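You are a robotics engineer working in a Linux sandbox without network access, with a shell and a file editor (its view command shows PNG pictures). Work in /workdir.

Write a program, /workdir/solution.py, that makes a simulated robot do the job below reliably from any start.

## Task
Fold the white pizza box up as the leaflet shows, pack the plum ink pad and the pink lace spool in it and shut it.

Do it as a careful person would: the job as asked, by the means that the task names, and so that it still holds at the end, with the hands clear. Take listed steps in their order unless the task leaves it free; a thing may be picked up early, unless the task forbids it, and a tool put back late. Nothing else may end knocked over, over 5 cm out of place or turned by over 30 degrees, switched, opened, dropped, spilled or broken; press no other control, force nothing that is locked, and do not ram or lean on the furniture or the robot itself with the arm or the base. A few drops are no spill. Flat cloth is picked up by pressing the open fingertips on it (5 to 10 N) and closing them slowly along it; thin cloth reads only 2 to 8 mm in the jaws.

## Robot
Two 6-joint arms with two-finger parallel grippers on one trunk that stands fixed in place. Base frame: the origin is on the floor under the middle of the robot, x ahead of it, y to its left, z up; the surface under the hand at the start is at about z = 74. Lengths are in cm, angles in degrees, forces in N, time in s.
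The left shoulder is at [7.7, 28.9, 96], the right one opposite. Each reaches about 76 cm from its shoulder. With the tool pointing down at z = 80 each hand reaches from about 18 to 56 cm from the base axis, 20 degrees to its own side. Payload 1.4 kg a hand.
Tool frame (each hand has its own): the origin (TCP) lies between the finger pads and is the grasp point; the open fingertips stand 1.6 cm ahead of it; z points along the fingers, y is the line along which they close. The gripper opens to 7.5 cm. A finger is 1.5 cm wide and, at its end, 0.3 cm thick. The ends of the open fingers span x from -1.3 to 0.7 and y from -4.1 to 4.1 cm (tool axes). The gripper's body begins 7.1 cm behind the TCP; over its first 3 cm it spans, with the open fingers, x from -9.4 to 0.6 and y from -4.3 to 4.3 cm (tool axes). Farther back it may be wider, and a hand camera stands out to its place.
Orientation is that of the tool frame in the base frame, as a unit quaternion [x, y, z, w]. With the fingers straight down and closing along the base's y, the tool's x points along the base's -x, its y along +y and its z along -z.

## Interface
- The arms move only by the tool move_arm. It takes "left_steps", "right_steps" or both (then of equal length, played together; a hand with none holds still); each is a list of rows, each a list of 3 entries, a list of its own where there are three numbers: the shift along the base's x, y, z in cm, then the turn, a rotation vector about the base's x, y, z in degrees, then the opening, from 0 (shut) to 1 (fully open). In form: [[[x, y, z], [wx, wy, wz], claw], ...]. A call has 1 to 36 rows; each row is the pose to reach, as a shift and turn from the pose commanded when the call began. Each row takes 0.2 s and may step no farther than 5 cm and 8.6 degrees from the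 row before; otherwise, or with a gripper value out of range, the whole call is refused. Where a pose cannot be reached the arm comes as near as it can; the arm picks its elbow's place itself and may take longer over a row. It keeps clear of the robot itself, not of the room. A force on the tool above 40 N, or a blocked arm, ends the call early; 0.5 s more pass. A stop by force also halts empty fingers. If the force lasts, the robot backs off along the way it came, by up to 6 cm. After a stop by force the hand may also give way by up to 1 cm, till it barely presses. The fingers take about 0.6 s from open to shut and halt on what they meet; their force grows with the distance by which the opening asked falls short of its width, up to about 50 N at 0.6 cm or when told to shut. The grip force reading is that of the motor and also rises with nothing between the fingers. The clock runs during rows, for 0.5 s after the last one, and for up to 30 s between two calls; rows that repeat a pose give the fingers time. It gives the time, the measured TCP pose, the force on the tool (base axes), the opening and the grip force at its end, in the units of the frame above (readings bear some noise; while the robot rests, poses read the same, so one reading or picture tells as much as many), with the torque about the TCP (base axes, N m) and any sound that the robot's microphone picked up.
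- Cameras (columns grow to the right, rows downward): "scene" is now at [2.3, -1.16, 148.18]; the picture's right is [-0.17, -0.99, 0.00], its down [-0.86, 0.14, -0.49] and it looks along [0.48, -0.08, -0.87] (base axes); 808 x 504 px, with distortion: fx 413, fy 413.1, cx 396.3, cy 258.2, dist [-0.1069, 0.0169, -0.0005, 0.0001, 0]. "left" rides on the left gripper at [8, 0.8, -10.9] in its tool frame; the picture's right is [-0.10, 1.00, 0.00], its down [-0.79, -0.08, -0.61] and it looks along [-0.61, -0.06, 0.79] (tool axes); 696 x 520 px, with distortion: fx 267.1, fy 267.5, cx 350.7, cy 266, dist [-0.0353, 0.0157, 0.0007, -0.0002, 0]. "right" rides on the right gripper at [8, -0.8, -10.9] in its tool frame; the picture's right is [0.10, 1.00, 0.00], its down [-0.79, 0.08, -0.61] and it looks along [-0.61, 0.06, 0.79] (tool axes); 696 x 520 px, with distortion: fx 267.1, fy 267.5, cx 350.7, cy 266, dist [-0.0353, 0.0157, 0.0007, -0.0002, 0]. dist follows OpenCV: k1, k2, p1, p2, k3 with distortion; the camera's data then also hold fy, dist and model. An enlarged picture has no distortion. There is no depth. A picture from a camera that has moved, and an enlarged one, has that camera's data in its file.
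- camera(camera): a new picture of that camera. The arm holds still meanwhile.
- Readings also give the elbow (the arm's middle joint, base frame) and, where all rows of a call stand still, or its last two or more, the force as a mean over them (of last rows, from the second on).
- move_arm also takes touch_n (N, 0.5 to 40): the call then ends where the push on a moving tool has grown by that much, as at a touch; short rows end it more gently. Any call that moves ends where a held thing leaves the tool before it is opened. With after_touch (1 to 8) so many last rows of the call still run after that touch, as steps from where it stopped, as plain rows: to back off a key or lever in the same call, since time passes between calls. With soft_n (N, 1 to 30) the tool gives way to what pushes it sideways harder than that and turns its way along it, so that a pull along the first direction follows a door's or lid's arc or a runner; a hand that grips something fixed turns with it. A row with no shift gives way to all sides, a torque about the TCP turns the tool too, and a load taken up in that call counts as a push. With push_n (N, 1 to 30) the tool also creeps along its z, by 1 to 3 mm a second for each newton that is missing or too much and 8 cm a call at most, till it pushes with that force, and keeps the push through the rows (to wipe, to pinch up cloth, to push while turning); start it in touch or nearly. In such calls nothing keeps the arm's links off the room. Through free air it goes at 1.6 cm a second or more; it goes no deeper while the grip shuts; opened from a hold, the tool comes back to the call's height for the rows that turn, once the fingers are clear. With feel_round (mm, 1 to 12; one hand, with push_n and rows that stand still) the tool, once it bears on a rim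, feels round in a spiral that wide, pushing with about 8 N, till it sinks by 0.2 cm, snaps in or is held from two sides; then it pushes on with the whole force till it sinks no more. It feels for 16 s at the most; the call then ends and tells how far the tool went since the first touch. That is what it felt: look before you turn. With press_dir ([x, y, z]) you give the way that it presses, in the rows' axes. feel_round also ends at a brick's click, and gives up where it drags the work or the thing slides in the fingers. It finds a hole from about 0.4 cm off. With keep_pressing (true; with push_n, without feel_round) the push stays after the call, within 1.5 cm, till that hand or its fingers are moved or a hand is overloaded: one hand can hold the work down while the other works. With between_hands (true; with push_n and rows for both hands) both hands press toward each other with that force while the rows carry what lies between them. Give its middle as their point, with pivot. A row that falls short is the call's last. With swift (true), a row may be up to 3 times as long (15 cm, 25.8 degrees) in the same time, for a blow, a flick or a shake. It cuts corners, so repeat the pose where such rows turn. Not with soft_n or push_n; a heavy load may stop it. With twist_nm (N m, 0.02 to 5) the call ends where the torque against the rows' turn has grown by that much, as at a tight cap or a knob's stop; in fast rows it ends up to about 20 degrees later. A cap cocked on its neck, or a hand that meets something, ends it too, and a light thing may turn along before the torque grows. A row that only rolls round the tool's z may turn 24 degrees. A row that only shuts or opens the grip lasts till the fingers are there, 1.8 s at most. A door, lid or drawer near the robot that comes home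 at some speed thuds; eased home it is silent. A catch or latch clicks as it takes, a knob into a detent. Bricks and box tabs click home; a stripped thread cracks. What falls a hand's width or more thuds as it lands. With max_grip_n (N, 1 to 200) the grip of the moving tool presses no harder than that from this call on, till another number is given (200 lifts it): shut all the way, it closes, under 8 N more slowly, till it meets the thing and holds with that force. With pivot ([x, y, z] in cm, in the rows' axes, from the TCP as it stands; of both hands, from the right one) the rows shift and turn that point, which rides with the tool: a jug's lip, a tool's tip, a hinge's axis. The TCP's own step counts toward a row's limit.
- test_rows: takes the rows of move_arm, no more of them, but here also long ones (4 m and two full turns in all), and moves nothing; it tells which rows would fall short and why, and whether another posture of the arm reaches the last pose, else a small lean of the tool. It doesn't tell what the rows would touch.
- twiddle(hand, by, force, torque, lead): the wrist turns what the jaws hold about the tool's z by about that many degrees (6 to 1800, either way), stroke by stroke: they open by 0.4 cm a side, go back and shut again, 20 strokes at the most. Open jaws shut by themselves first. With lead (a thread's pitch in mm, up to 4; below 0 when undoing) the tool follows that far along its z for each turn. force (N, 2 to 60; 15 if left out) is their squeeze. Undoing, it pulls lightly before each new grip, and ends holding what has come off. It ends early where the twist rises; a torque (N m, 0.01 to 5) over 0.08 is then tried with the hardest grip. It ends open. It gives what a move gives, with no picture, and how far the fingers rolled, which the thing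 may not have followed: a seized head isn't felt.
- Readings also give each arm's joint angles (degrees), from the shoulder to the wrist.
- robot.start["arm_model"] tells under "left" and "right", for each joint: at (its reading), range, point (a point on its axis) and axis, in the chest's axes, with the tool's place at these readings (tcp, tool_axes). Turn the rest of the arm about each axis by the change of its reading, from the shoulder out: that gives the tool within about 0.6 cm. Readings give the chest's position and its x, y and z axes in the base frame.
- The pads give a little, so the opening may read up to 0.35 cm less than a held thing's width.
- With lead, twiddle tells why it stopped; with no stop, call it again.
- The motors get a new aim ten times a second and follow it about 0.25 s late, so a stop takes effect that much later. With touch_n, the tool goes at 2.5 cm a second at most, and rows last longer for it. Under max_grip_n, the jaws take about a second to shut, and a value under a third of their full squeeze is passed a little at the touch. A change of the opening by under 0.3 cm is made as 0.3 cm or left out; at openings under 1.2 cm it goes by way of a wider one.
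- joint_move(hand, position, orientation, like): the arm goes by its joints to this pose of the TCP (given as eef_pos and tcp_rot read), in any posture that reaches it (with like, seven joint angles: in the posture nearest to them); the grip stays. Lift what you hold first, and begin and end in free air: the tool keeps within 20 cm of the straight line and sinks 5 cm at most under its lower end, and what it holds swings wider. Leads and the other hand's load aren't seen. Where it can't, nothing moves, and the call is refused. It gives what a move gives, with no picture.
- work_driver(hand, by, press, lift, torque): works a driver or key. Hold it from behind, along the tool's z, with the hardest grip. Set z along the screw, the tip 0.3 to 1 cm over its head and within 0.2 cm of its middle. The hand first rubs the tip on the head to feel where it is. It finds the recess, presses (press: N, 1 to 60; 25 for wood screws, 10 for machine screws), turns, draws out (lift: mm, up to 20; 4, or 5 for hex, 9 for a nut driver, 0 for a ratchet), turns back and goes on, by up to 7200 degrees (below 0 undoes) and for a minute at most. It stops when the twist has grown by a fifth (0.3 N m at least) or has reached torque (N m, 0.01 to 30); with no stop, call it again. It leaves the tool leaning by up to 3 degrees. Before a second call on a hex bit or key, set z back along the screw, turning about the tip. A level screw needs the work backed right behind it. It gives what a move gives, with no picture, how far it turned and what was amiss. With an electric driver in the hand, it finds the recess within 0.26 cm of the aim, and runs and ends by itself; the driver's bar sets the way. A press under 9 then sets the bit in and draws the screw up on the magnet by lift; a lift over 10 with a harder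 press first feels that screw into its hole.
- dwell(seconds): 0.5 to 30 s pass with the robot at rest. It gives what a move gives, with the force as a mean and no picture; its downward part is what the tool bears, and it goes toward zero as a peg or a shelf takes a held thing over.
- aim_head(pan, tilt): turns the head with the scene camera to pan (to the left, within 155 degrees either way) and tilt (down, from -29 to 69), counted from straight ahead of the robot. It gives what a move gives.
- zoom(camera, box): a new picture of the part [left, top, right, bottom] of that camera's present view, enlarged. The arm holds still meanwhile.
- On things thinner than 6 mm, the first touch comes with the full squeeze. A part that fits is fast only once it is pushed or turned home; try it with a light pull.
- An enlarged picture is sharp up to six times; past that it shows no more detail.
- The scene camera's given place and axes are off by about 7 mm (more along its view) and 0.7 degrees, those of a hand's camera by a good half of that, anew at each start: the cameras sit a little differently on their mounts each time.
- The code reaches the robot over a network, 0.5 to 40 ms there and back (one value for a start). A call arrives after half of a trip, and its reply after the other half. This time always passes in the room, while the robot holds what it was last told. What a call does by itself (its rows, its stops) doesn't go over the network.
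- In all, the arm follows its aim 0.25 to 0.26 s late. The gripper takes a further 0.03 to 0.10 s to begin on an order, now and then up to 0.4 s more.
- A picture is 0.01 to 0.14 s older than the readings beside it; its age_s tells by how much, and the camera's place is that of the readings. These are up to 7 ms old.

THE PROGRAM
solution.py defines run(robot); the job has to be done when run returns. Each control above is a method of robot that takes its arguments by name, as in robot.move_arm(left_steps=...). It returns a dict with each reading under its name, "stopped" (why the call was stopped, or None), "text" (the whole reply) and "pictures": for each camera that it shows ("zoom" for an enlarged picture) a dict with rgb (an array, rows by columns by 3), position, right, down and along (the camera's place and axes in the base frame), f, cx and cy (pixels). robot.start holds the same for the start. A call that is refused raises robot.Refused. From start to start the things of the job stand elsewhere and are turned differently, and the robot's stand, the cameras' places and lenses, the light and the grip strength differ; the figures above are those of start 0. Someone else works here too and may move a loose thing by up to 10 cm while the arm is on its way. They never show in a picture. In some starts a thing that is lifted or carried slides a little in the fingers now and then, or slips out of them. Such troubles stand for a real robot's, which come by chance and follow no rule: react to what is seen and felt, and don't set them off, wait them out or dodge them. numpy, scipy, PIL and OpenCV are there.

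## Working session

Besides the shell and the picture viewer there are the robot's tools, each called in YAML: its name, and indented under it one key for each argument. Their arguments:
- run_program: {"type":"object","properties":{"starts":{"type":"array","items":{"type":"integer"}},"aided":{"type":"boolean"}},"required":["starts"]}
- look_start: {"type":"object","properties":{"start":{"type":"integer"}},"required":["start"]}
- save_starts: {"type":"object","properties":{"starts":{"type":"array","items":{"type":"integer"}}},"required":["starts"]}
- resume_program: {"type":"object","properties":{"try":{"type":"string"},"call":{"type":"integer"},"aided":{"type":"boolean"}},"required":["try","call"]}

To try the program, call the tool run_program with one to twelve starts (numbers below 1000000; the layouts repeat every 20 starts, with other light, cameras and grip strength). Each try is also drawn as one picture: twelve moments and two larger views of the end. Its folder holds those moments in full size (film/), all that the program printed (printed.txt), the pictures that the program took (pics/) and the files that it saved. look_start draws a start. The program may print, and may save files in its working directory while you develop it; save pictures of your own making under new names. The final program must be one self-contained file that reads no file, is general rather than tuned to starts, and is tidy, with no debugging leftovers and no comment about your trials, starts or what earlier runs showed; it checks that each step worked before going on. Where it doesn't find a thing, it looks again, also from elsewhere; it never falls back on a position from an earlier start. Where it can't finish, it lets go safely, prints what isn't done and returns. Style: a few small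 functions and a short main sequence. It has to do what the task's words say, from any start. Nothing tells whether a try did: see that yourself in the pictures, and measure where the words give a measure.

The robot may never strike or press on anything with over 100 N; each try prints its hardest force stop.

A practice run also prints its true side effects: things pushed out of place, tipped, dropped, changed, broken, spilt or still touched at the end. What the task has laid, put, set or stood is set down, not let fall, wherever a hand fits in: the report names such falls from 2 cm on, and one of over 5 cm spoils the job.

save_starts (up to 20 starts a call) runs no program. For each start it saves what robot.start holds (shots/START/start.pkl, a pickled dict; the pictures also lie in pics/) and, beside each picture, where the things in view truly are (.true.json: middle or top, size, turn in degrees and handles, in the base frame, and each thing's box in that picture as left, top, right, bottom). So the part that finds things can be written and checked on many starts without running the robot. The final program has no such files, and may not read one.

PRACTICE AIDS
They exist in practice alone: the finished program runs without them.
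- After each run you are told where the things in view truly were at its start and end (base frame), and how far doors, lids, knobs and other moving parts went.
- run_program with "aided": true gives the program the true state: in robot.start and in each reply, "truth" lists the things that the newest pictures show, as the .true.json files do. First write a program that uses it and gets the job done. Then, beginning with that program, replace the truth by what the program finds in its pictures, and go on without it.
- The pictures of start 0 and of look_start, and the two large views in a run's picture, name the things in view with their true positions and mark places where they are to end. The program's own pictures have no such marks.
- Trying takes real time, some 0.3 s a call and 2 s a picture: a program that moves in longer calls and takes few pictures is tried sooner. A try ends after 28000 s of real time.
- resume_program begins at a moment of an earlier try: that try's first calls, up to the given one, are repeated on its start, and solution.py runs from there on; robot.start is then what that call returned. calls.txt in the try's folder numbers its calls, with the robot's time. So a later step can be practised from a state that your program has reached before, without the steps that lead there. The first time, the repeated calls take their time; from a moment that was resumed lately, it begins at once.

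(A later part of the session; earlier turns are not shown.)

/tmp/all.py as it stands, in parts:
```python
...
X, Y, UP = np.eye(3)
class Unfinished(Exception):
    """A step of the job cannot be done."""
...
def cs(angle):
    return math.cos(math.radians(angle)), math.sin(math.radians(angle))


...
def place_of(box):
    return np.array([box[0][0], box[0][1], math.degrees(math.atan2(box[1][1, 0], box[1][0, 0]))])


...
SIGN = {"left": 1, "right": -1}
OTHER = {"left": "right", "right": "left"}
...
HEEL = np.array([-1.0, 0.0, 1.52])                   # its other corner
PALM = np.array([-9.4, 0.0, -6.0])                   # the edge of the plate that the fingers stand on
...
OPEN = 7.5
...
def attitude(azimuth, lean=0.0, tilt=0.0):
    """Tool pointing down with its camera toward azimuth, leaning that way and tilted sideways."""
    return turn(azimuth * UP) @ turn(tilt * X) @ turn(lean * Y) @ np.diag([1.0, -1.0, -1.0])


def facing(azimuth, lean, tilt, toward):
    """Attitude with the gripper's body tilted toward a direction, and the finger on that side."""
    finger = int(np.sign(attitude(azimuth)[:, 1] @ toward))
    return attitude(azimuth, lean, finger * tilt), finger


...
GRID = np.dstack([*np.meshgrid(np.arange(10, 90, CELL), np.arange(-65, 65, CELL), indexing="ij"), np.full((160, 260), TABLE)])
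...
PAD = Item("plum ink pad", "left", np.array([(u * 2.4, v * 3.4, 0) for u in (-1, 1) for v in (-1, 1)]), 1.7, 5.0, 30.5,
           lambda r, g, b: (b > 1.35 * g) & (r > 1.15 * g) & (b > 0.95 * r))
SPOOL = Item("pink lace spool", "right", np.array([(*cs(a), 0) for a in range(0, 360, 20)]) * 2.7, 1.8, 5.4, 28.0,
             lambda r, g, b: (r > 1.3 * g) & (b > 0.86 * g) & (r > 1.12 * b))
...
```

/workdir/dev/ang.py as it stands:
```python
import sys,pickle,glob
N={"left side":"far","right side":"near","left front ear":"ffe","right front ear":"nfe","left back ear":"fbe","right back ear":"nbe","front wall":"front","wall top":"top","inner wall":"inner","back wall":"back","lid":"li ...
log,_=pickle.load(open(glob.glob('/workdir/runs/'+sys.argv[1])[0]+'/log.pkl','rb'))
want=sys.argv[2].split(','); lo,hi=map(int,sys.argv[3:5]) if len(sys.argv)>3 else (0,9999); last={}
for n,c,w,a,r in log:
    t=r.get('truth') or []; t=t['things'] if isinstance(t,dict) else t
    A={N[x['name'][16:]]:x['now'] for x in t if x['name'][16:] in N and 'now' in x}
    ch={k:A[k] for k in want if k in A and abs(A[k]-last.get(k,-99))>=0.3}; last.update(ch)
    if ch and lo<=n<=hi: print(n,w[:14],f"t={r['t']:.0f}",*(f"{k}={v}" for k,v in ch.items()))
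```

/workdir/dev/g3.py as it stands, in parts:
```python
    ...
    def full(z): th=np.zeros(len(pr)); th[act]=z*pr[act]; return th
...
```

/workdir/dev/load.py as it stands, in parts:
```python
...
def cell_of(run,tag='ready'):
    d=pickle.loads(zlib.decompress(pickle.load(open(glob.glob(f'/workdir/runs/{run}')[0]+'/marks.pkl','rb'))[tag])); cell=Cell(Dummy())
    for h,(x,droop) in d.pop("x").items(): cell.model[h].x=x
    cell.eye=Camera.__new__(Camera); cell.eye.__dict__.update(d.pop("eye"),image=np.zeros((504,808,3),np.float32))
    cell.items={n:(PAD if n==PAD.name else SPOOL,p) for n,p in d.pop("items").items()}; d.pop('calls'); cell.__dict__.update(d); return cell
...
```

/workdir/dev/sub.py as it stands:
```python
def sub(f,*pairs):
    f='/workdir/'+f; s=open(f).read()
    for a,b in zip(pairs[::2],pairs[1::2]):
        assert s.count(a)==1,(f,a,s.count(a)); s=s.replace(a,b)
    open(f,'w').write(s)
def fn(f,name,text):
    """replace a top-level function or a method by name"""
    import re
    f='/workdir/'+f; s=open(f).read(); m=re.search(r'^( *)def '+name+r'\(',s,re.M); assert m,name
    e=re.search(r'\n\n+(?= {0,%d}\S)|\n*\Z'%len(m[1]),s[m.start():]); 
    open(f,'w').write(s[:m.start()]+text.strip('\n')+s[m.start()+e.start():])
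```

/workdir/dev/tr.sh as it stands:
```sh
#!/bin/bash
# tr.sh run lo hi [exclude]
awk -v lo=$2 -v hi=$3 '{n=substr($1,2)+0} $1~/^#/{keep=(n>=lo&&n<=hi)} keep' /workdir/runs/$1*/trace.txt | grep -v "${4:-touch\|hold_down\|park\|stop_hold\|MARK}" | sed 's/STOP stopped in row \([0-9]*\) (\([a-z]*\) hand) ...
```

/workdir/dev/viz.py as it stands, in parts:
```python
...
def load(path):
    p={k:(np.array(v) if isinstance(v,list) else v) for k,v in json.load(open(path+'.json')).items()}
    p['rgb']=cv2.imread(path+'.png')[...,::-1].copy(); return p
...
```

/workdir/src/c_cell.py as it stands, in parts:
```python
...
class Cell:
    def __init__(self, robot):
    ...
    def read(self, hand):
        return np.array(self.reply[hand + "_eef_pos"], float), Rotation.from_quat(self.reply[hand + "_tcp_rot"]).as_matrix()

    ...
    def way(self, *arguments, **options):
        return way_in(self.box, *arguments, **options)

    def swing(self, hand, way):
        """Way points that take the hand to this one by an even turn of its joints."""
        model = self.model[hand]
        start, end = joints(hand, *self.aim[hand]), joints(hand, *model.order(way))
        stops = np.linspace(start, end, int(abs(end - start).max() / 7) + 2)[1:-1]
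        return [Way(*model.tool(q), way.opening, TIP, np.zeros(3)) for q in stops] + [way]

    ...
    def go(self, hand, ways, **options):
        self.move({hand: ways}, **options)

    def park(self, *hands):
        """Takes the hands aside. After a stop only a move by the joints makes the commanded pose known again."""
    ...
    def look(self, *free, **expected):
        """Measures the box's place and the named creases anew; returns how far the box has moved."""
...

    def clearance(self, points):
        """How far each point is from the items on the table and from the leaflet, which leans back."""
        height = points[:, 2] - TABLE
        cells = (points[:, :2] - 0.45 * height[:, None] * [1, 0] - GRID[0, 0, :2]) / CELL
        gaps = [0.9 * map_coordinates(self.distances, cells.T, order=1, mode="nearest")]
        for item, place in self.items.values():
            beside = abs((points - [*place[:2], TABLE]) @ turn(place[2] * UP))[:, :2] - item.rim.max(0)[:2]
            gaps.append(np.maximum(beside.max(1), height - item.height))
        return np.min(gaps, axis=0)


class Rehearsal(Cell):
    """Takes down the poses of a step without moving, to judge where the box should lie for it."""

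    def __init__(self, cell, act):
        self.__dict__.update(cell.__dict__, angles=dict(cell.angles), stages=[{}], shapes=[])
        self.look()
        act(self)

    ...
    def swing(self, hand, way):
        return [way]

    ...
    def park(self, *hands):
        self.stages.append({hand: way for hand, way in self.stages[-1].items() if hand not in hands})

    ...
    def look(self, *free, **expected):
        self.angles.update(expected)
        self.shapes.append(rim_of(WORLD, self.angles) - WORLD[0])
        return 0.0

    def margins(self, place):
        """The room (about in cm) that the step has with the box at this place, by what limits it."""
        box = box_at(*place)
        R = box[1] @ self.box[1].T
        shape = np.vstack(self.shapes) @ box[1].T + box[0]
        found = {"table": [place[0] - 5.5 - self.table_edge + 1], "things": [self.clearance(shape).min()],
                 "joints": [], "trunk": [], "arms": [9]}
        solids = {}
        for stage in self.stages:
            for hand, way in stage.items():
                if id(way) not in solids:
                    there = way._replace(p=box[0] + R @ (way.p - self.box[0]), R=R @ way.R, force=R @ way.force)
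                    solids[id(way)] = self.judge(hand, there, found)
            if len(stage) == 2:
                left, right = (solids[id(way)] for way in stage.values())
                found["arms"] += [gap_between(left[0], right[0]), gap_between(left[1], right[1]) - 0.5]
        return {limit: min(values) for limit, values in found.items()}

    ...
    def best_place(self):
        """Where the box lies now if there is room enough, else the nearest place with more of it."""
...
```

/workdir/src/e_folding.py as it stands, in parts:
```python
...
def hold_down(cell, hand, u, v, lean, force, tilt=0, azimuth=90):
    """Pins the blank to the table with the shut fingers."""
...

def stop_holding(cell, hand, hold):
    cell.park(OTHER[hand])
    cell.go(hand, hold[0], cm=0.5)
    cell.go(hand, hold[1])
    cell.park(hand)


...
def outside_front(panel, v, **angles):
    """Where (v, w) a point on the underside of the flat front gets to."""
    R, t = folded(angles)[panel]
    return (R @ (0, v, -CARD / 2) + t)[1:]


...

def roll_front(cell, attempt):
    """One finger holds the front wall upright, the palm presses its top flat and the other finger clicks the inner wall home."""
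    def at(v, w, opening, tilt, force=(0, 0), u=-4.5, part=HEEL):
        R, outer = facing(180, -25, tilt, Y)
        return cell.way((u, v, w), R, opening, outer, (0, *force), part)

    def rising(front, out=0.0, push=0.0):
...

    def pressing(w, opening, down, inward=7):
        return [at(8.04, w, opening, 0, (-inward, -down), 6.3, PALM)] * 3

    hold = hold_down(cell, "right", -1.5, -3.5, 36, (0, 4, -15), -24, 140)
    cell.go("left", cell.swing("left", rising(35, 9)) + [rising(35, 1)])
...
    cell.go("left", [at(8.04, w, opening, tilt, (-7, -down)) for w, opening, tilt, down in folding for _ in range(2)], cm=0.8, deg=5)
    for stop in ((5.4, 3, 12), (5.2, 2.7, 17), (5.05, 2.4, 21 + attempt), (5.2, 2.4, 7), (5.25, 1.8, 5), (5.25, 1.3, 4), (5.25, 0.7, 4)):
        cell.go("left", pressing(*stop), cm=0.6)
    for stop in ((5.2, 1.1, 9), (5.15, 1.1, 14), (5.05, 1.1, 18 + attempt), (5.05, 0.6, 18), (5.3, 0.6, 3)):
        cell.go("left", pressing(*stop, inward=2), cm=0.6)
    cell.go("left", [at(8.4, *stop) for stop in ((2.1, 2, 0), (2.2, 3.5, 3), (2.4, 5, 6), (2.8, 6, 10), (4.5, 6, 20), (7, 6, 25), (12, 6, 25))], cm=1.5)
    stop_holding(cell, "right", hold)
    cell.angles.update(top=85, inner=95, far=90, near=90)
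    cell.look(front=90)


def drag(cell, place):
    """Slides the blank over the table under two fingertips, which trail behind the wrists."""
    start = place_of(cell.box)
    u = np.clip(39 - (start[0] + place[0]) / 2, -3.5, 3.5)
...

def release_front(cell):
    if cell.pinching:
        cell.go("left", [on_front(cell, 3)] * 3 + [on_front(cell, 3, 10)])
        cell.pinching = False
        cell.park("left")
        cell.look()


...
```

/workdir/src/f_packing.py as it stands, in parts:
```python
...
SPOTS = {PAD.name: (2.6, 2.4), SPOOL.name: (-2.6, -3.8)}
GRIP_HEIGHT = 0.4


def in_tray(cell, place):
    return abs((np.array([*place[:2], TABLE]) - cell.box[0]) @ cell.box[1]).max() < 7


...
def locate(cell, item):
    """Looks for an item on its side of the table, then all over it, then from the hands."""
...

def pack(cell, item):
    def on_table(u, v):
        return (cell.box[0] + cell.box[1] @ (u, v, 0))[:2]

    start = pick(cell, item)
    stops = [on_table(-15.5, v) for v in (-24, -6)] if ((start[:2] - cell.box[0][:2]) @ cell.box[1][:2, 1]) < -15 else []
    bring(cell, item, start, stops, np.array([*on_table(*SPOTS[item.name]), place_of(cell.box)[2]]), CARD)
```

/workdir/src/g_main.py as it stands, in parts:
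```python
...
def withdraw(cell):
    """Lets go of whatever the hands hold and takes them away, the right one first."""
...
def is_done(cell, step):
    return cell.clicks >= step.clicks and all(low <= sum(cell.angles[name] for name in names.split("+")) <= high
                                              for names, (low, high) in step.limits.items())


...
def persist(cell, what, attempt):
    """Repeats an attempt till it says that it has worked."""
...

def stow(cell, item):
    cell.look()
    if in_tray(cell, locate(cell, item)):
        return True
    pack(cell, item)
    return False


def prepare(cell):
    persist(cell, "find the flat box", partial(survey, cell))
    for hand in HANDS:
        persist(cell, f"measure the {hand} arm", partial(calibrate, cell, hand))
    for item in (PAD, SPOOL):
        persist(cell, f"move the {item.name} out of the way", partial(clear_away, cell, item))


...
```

View /tmp/a.png

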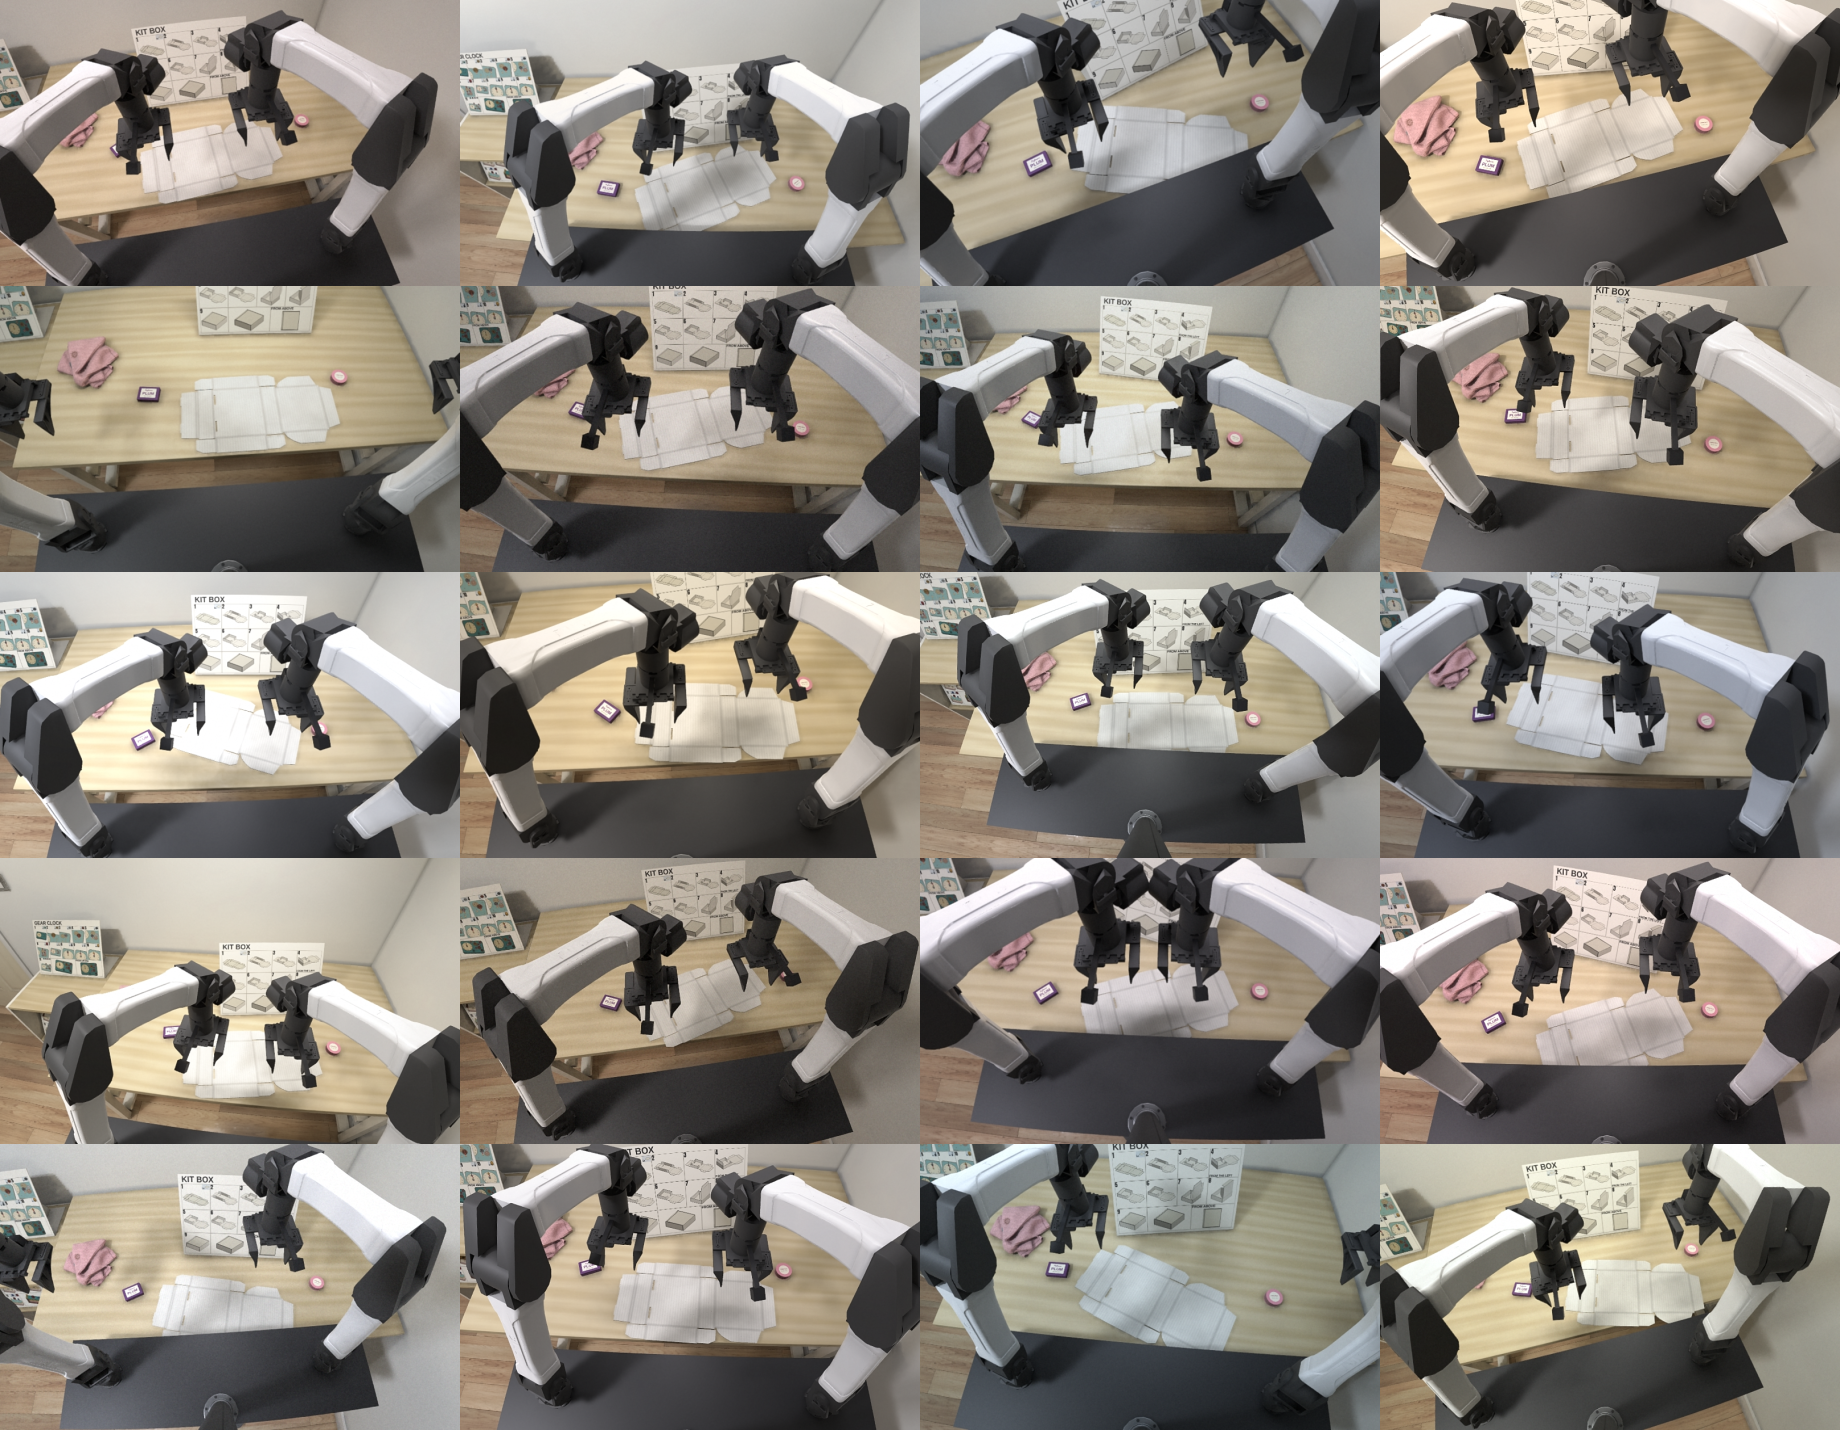

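```bash
cd /workdir
python3 - <<'E'
exec(open('/workdir/dev/sub.py').read())
fn('src/e_folding.py','roll_front','''
def roll_front(cell, attempt):
    """One finger holds the front wall upright, the other folds the inner wall down and the palm presses its tabs home."""
    def at(v, w, opening, tilt, force=(0, 0), u=-4.5, part=HEEL):
        R, outer = facing(180, -25, tilt, Y)
        return cell.way((u, v, w), R, opening, outer, (0, *force), part)

    def rising(front, out=0.0, push=0.0):
        return at(*outside_front("front", 11.5, front=front) + out * np.array(cs(35)), 6.6, 56, push * np.array(cs(front + 100)))

    def press(inward, *stops):
        cell.go("left", [at(8.04, w, opening, 0, (-inward, -down), 6.3, PALM) for w, opening, down in stops for _ in range(4)], cm=0.6)

    hold = hold_down(cell, "right", -1.5, -3.5, 36, (0, 4, -15), -24, 140)
    cell.go("left", cell.swing("left", rising(35, 9)) + [rising(35, 1)])
    cell.go("left", [rising(35 + 55 * share, push=10 * share) for share in np.linspace(0, 1, 7)], cm=1)
    cell.go("left", [at(8.04, 3.7, opening, 56, (-9, -2)) for opening in (*np.linspace(6.6, 3.8, 9), 3.8, 3.8)], max_grip_n=200)
    folding = ((3.7, 3.8, 35, 3), (3.7, 3.8, 15, 5), (3.6, 3.8, 0, 6), (3.2, 3.5, 0, 7), (2.7, 3.3, 0, 8), (2.2, 3.0, 0, 8))
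    cell.go("left", [at(8.04, w, opening, tilt, (-7, -down)) for w, opening, tilt, down in folding for _ in range(2)], cm=0.8, deg=5)
    press(6, (5.3, 3, 12), (5.15, 2.6, 19), (5.3, 2.6, 5))
    press(1, (5.3, 2.6, 4))
    let_go(cell, "right", hold)
    for narrowest in (0.85, 0.7, 0.95):
        if not cell.clicks:
            press(1, (5.4, 2.2, 1), (5.5, 1.6, 0), (5.5, narrowest, 0), (5.5, narrowest, 0))
            press(1, (5.3, narrowest, 9), (5.15, narrowest, 16), (5.05, narrowest, 20), (5.1, 1.8, 18))
    cell.go("left", [at(8.4, *stop) for stop in ((2.1, 2, 0), (2.2, 3.5, 3), (2.4, 5, 6), (2.8, 6, 10), (4.5, 6, 20), (7, 6, 25), (12, 6, 25))], cm=1.5)
    cell.park("left")
    cell.angles.update(top=85, inner=95, far=90, near=90)
    cell.look(front=90)
''')
fn('src/e_folding.py','stop_holding','''
def let_go(cell, hand, hold):
    cell.go(hand, hold[0], cm=0.5)
    cell.go(hand, hold[1])
    cell.park(hand)


def stop_holding(cell, hand, hold):
    cell.park(OTHER[hand])
    let_go(cell, hand, hold)
''')
sub('src/c_cell.py','''    def clearance(self, points):
        """How far each point is from the items on the table and from the leaflet, which leans back."""''','''    def clearance(self, points, berth=0.0):
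        """How far each point is from the leaflet, which leans back, and from the items with this berth round them."""''',
'''np.maximum(beside.max(1), height - item.height))''','''np.maximum(beside.max(1) - berth, height - item.height - 3 * berth))''',
'''    def __init__(self, cell, act):
        self.__dict__.update(cell.__dict__, angles=dict(cell.angles), stages=[{}], shapes=[])''','''    def __init__(self, cell, act, berth=0.0):
        self.__dict__.update(cell.__dict__, angles=dict(cell.angles), stages=[{}], shapes=[], berth=berth)''',
'''[self.clearance(shape).min()]''','''[self.clearance(shape, self.berth).min()]''')
sub('src/f_packing.py','''GRIP_HEIGHT = 0.4
''','''LANE = ((-19.5, -22.0), (-14.0, -4.0))     # the way past the lid
GRIP_HEIGHT = 0.4
''','''[on_table(-15.5, v) for v in (-24, -6)] if''','''[on_table(*stop) for stop in LANE] if''',
'''def pack(cell, item):''','''def try_packing(cell):
    """The poses that packing passes through; at each an item might have to be set down."""
    for item, _ in cell.items.values():
        stops = [*LANE * (item is SPOOL), SPOTS[item.name]]
        cell.go(item.hand, [cell.way((u, v, 1), attitude(90 * SIGN[item.hand]), OPEN, force=-8 * UP) for u, v in stops])
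        cell.park(item.hand)


def pack(cell, item):''')
fn('src/g_main.py','achieve','''
def make_room(cell, act, shift, berth=0.0):
    """Brings the box to where the arms have room for an act."""
    for _ in range(3):
        place = Rehearsal(cell, act, berth).best_place()
        if abs((place - place_of(cell.box)) * [1, 1, 0.4]).max() < 1:
            return
        shift(cell, place)


def achieve(cell, step, shift):
    """Does a step till it is seen to be done."""
    for attempt in range(4):
        if is_done(cell, step):
            return
        act = partial(step.act, attempt=attempt)
        try:
            make_room(cell, act, shift)
            act(cell)
        except Stopped:
            withdraw(cell)
            with suppress(Stopped):
                cell.look(*"+".join(step.limits).split("+"))
    if not is_done(cell, step):
        raise Unfinished(step.what)
''')
fn('src/g_main.py','stow','''
def stow(cell, item):
    if not cell.pinching:
        cell.look()
        if in_tray(cell, locate(cell, item)):
            del cell.items[item.name]
            return True
    make_room(cell, try_packing, carry, berth=8)
    release_front(cell)
    pack(cell, item)
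    return False
''')
sub('src/g_main.py','''    release_front(cell)
    for item in (PAD, SPOOL):
        persist(cell, f"pack''','''    for item in (PAD, SPOOL):
        persist(cell, f"pack''')
E
cat > /tmp/t10.py <<'E'
exec(open('/workdir/dev/load.py').read())
c=cell_of('075*','fold the flap in')
for edge,spool in ((c.table_edge,(31.5,-50.4)),(27.5,(51,-40)),(33,(51,-31)),(22,(38,-29))):
    c.table_edge=edge; c.items[SPOOL.name]=(SPOOL,np.array([*spool,0]))
    if edge>25: c.distances=np.full(GRID.shape[:2],50.0)
    r=Rehearsal(c,try_packing,8); p=r.best_place(); print(edge,p,{k:round(v,1) for k,v in r.margins(p).items()})
E
python3 /tmp/t10.py; python3 /tmp/t2.py | grep lock; python3 dev/b.py x2.py '075*' "raise the front wall"
```

```text
8.838380191639075 [43.  6.  0.] {'table': np.float64(15.7), 'things': np.float64(1.8), 'joints': np.float64(4.3), 'trunk': np.float64(2.0), 'arms': 9}
27.5 [43.7   6.   15.75] {'table': np.float64(4.2), 'things': np.float64(7.6), 'joints': np.float64(4.8), 'trunk': np.float64(8.9), 'arms': 9}
33 [46.   6.  28.7] {'table': np.float64(3.3), 'things': np.float64(3.3), 'joints': np.float64(3.7), 'trunk': np.float64(12.5), 'arms': 9}
22 [43.8   7.05  2.45] {'table': np.float64(4.2), 'things': np.float64(3.3), 'joints': np.float64(3.4), 'trunk': np.float64(3.6), 'arms': 9}
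lock the inner wall         -1.2   8.9   2.8 |   2.0   5.9   2.7 |   3.6   3.0   2.7 |  -4.3  12.8   2.7 |  -9.6  15.7   2.6 |
resume call 352 74048
```

```bash
cd /workdir && wc -l src/*.py
```

```text
  247 src/a_geometry.py
  276 src/b_seeing.py
  259 src/c_cell.py
   73 src/d_survey.py
  365 src/e_folding.py
  119 src/f_packing.py
  129 src/g_main.py
 1468 total
```

resume_program:
  try: "075_start22"
  call: 352
  aided: true

```text
start 22: the program ran to its end; ended at 1015 s after 101 calls; force stops 0; side effects: kit box front is still touched; kit box inner is still touched; picture: runs/076_start22/film.png
truly, at the start (base frame, cm): white pizza box middle [30.9, -10.5, 74.1], turned 155.0 degrees; plum ink pad middle [36.0, 17.7, 74.8], turned -82.0 degrees; white pizza box inside top [30.8, -10.7, 74.3], turned 155.0 degrees; pink lace spool middle [31.5, -50.4, 74.9], turned -100.0 degrees; white pizza box right front ear middle [25.3, 3.6, 74.1], turned to -0.0 degrees (shut 90.0, open 0.0); white pizza box left lid wing middle [31.4, -33.3, 74.1], turned to 0.0 degrees (shut 90.0, open 0.0); white pizza box front wall middle [35.2, -1.2, 74.1], turned to -0.0 degrees (shut 90.0, open 0.0); white pizza box wall top middle [36.4, 1.3, 74.1], turned to -0.0 degrees (shut 90.0, open 0.0); white pizza box right side middle [20.8, -5.9, 74.1], turned to 0.0 degrees (shut 90.0, open 0.0); white pizza box inner wall middle [37.5, 3.8, 74.1], turned to 0.0 degrees (shut 90.0, open 0.0); white pizza box lid middle [22.4, -28.8, 74.1], turned to -0.0 degrees (shut 90.0, open 0.0); white pizza box left back ear middle [36.5, -24.5, 74.1], turned to 0.0 degrees (shut 90.0, open 0.0); white pizza box lid flap middle [18.4, -37.3, 74.1],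 turned to 0.0 degrees (shut 90.0, open 0.0); white pizza box back wall middle [26.5, -19.9, 74.1], turned to -0.0 degrees (shut 90.0, open 0.0); white pizza box left front ear middle [45.3, -5.7, 74.1], turned to -0.0 degrees (shut 90.0, open 0.0); white pizza box right back ear middle [16.5, -15.2, 74.1], turned to 0.0 degrees (shut 90.0, open 0.0)
truly, at the end (base frame, cm): white pizza box middle [37.0, 20.3, 74.2], turned 167.0 degrees; plum ink pad middle [34.3, 35.0, 74.8], turned -92.0 degrees; white pizza box inside top [36.9, 20.2, 74.4], turned 167.0 degrees; pink lace spool middle [31.5, -50.4, 74.9], turned -100.0 degrees; white pizza box inner wall middle [38.5, 27.4, 76.7], turned to 92.2 degrees (shut 90.0, open 0.0); white pizza box front wall middle [38.7, 28.0, 76.7], turned to 90.0 degrees (shut 90.0, open 0.0); white pizza box wall top middle [38.6, 27.7, 79.1], turned to 88.5 degrees (shut 90.0, open 0.0); white pizza box right front ear middle [33.1, 29.0, 76.6], turned to 89.6 degrees (shut 90.0, open 0.0); white pizza box left front ear middle [44.1, 26.5, 76.6], turned to 89.6 degrees (shut 90.0, open 0.0); white pizza box right side middle [28.5, 22.2, 76.6], turned to 91.1 degrees (shut 90.0, open 0.0); white pizza box left side middle [45.3, 18.4, 76.7], turned to 91.1 degrees (shut 90.0, open 0.0); white pizza box right back ear middle [29.5, 14.2, 76.5], turned to 89.2 degrees (shut 90.0, open 0.0); white pizza box left back ear middle [41.0, 11.6, 76.6], turned to 89.7 degrees (shut 90.0, open 0.0); white pizza box back wall middle [34.8, 10.9, 75.9], turned to 43.0 degrees (shut 90.0, open 0.0); pink t-shirt middle [51.5, 40.7, 76.2], its own corners (two of the hem, then the upper outer ends) [[53.8, 35.6, 74.3], [50.9, 41.1, 74.2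], [57.7, 43.9, 74.1], [40.0, 36.3, 74.1]], the middle of its top edge [48.0, 45.2, 74.2], 22% lying open; white pizza box lid middle [33.4, 4.7, 83.3], turned to 9.0 degrees (shut 90.0, open 0.0)
truly, parts that move: white pizza box right front ear turns from 90 (shut) to 0 (open) degrees: -0 at the start, -30.3 to 152.7 on the way, 89.6 at the end; white pizza box left lid wing turns from 90 (shut) to 0 (open) degrees: 0 at the start, 0 to 151.2 on the way, 90.5 at the end; white pizza box front wall turns from 90 (shut) to 0 (open) degrees: -0 at the start, -1.3 to 90.9 on the way, 90 at the end; white pizza box wall top turns from 90 (shut) to 0 (open) degrees: -0 at the start, -0.1 to 97.7 on the way, 88.5 at the end; white pizza box right side turns from 90 (shut) to 0 (open) degrees: 0 at the start, 0 to 91.8 on the way, 91.1 at the end; white pizza box inner wall turns from 90 (shut) to 0 (open) degrees: 0 at the start, 0 to 110.2 on the way, 92.2 at the end; white pizza box lid turns from 90 (shut) to 0 (open) degrees: -0 at the start, -1 to 22.4 on the way, 9 at the end; white pizza box left back ear turns from 90 (shut) to 0 (open) degrees: 0 at the start, -36.5 to 152.4 on the way, 89.7 at the end
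== lock the inner wall #352-379 at [37. -2. -4.] front=90/89
== raise the back wall #379-397 at [35. 6. 0.] back=36/41
== fold the near wing in #397-408 at [44. 21. 1.] nw=92
== fold the far wing in #408-453 at [37. 23. -12.] fw=77
ENDED: fold the far wing in
calls 453 real 652s
```

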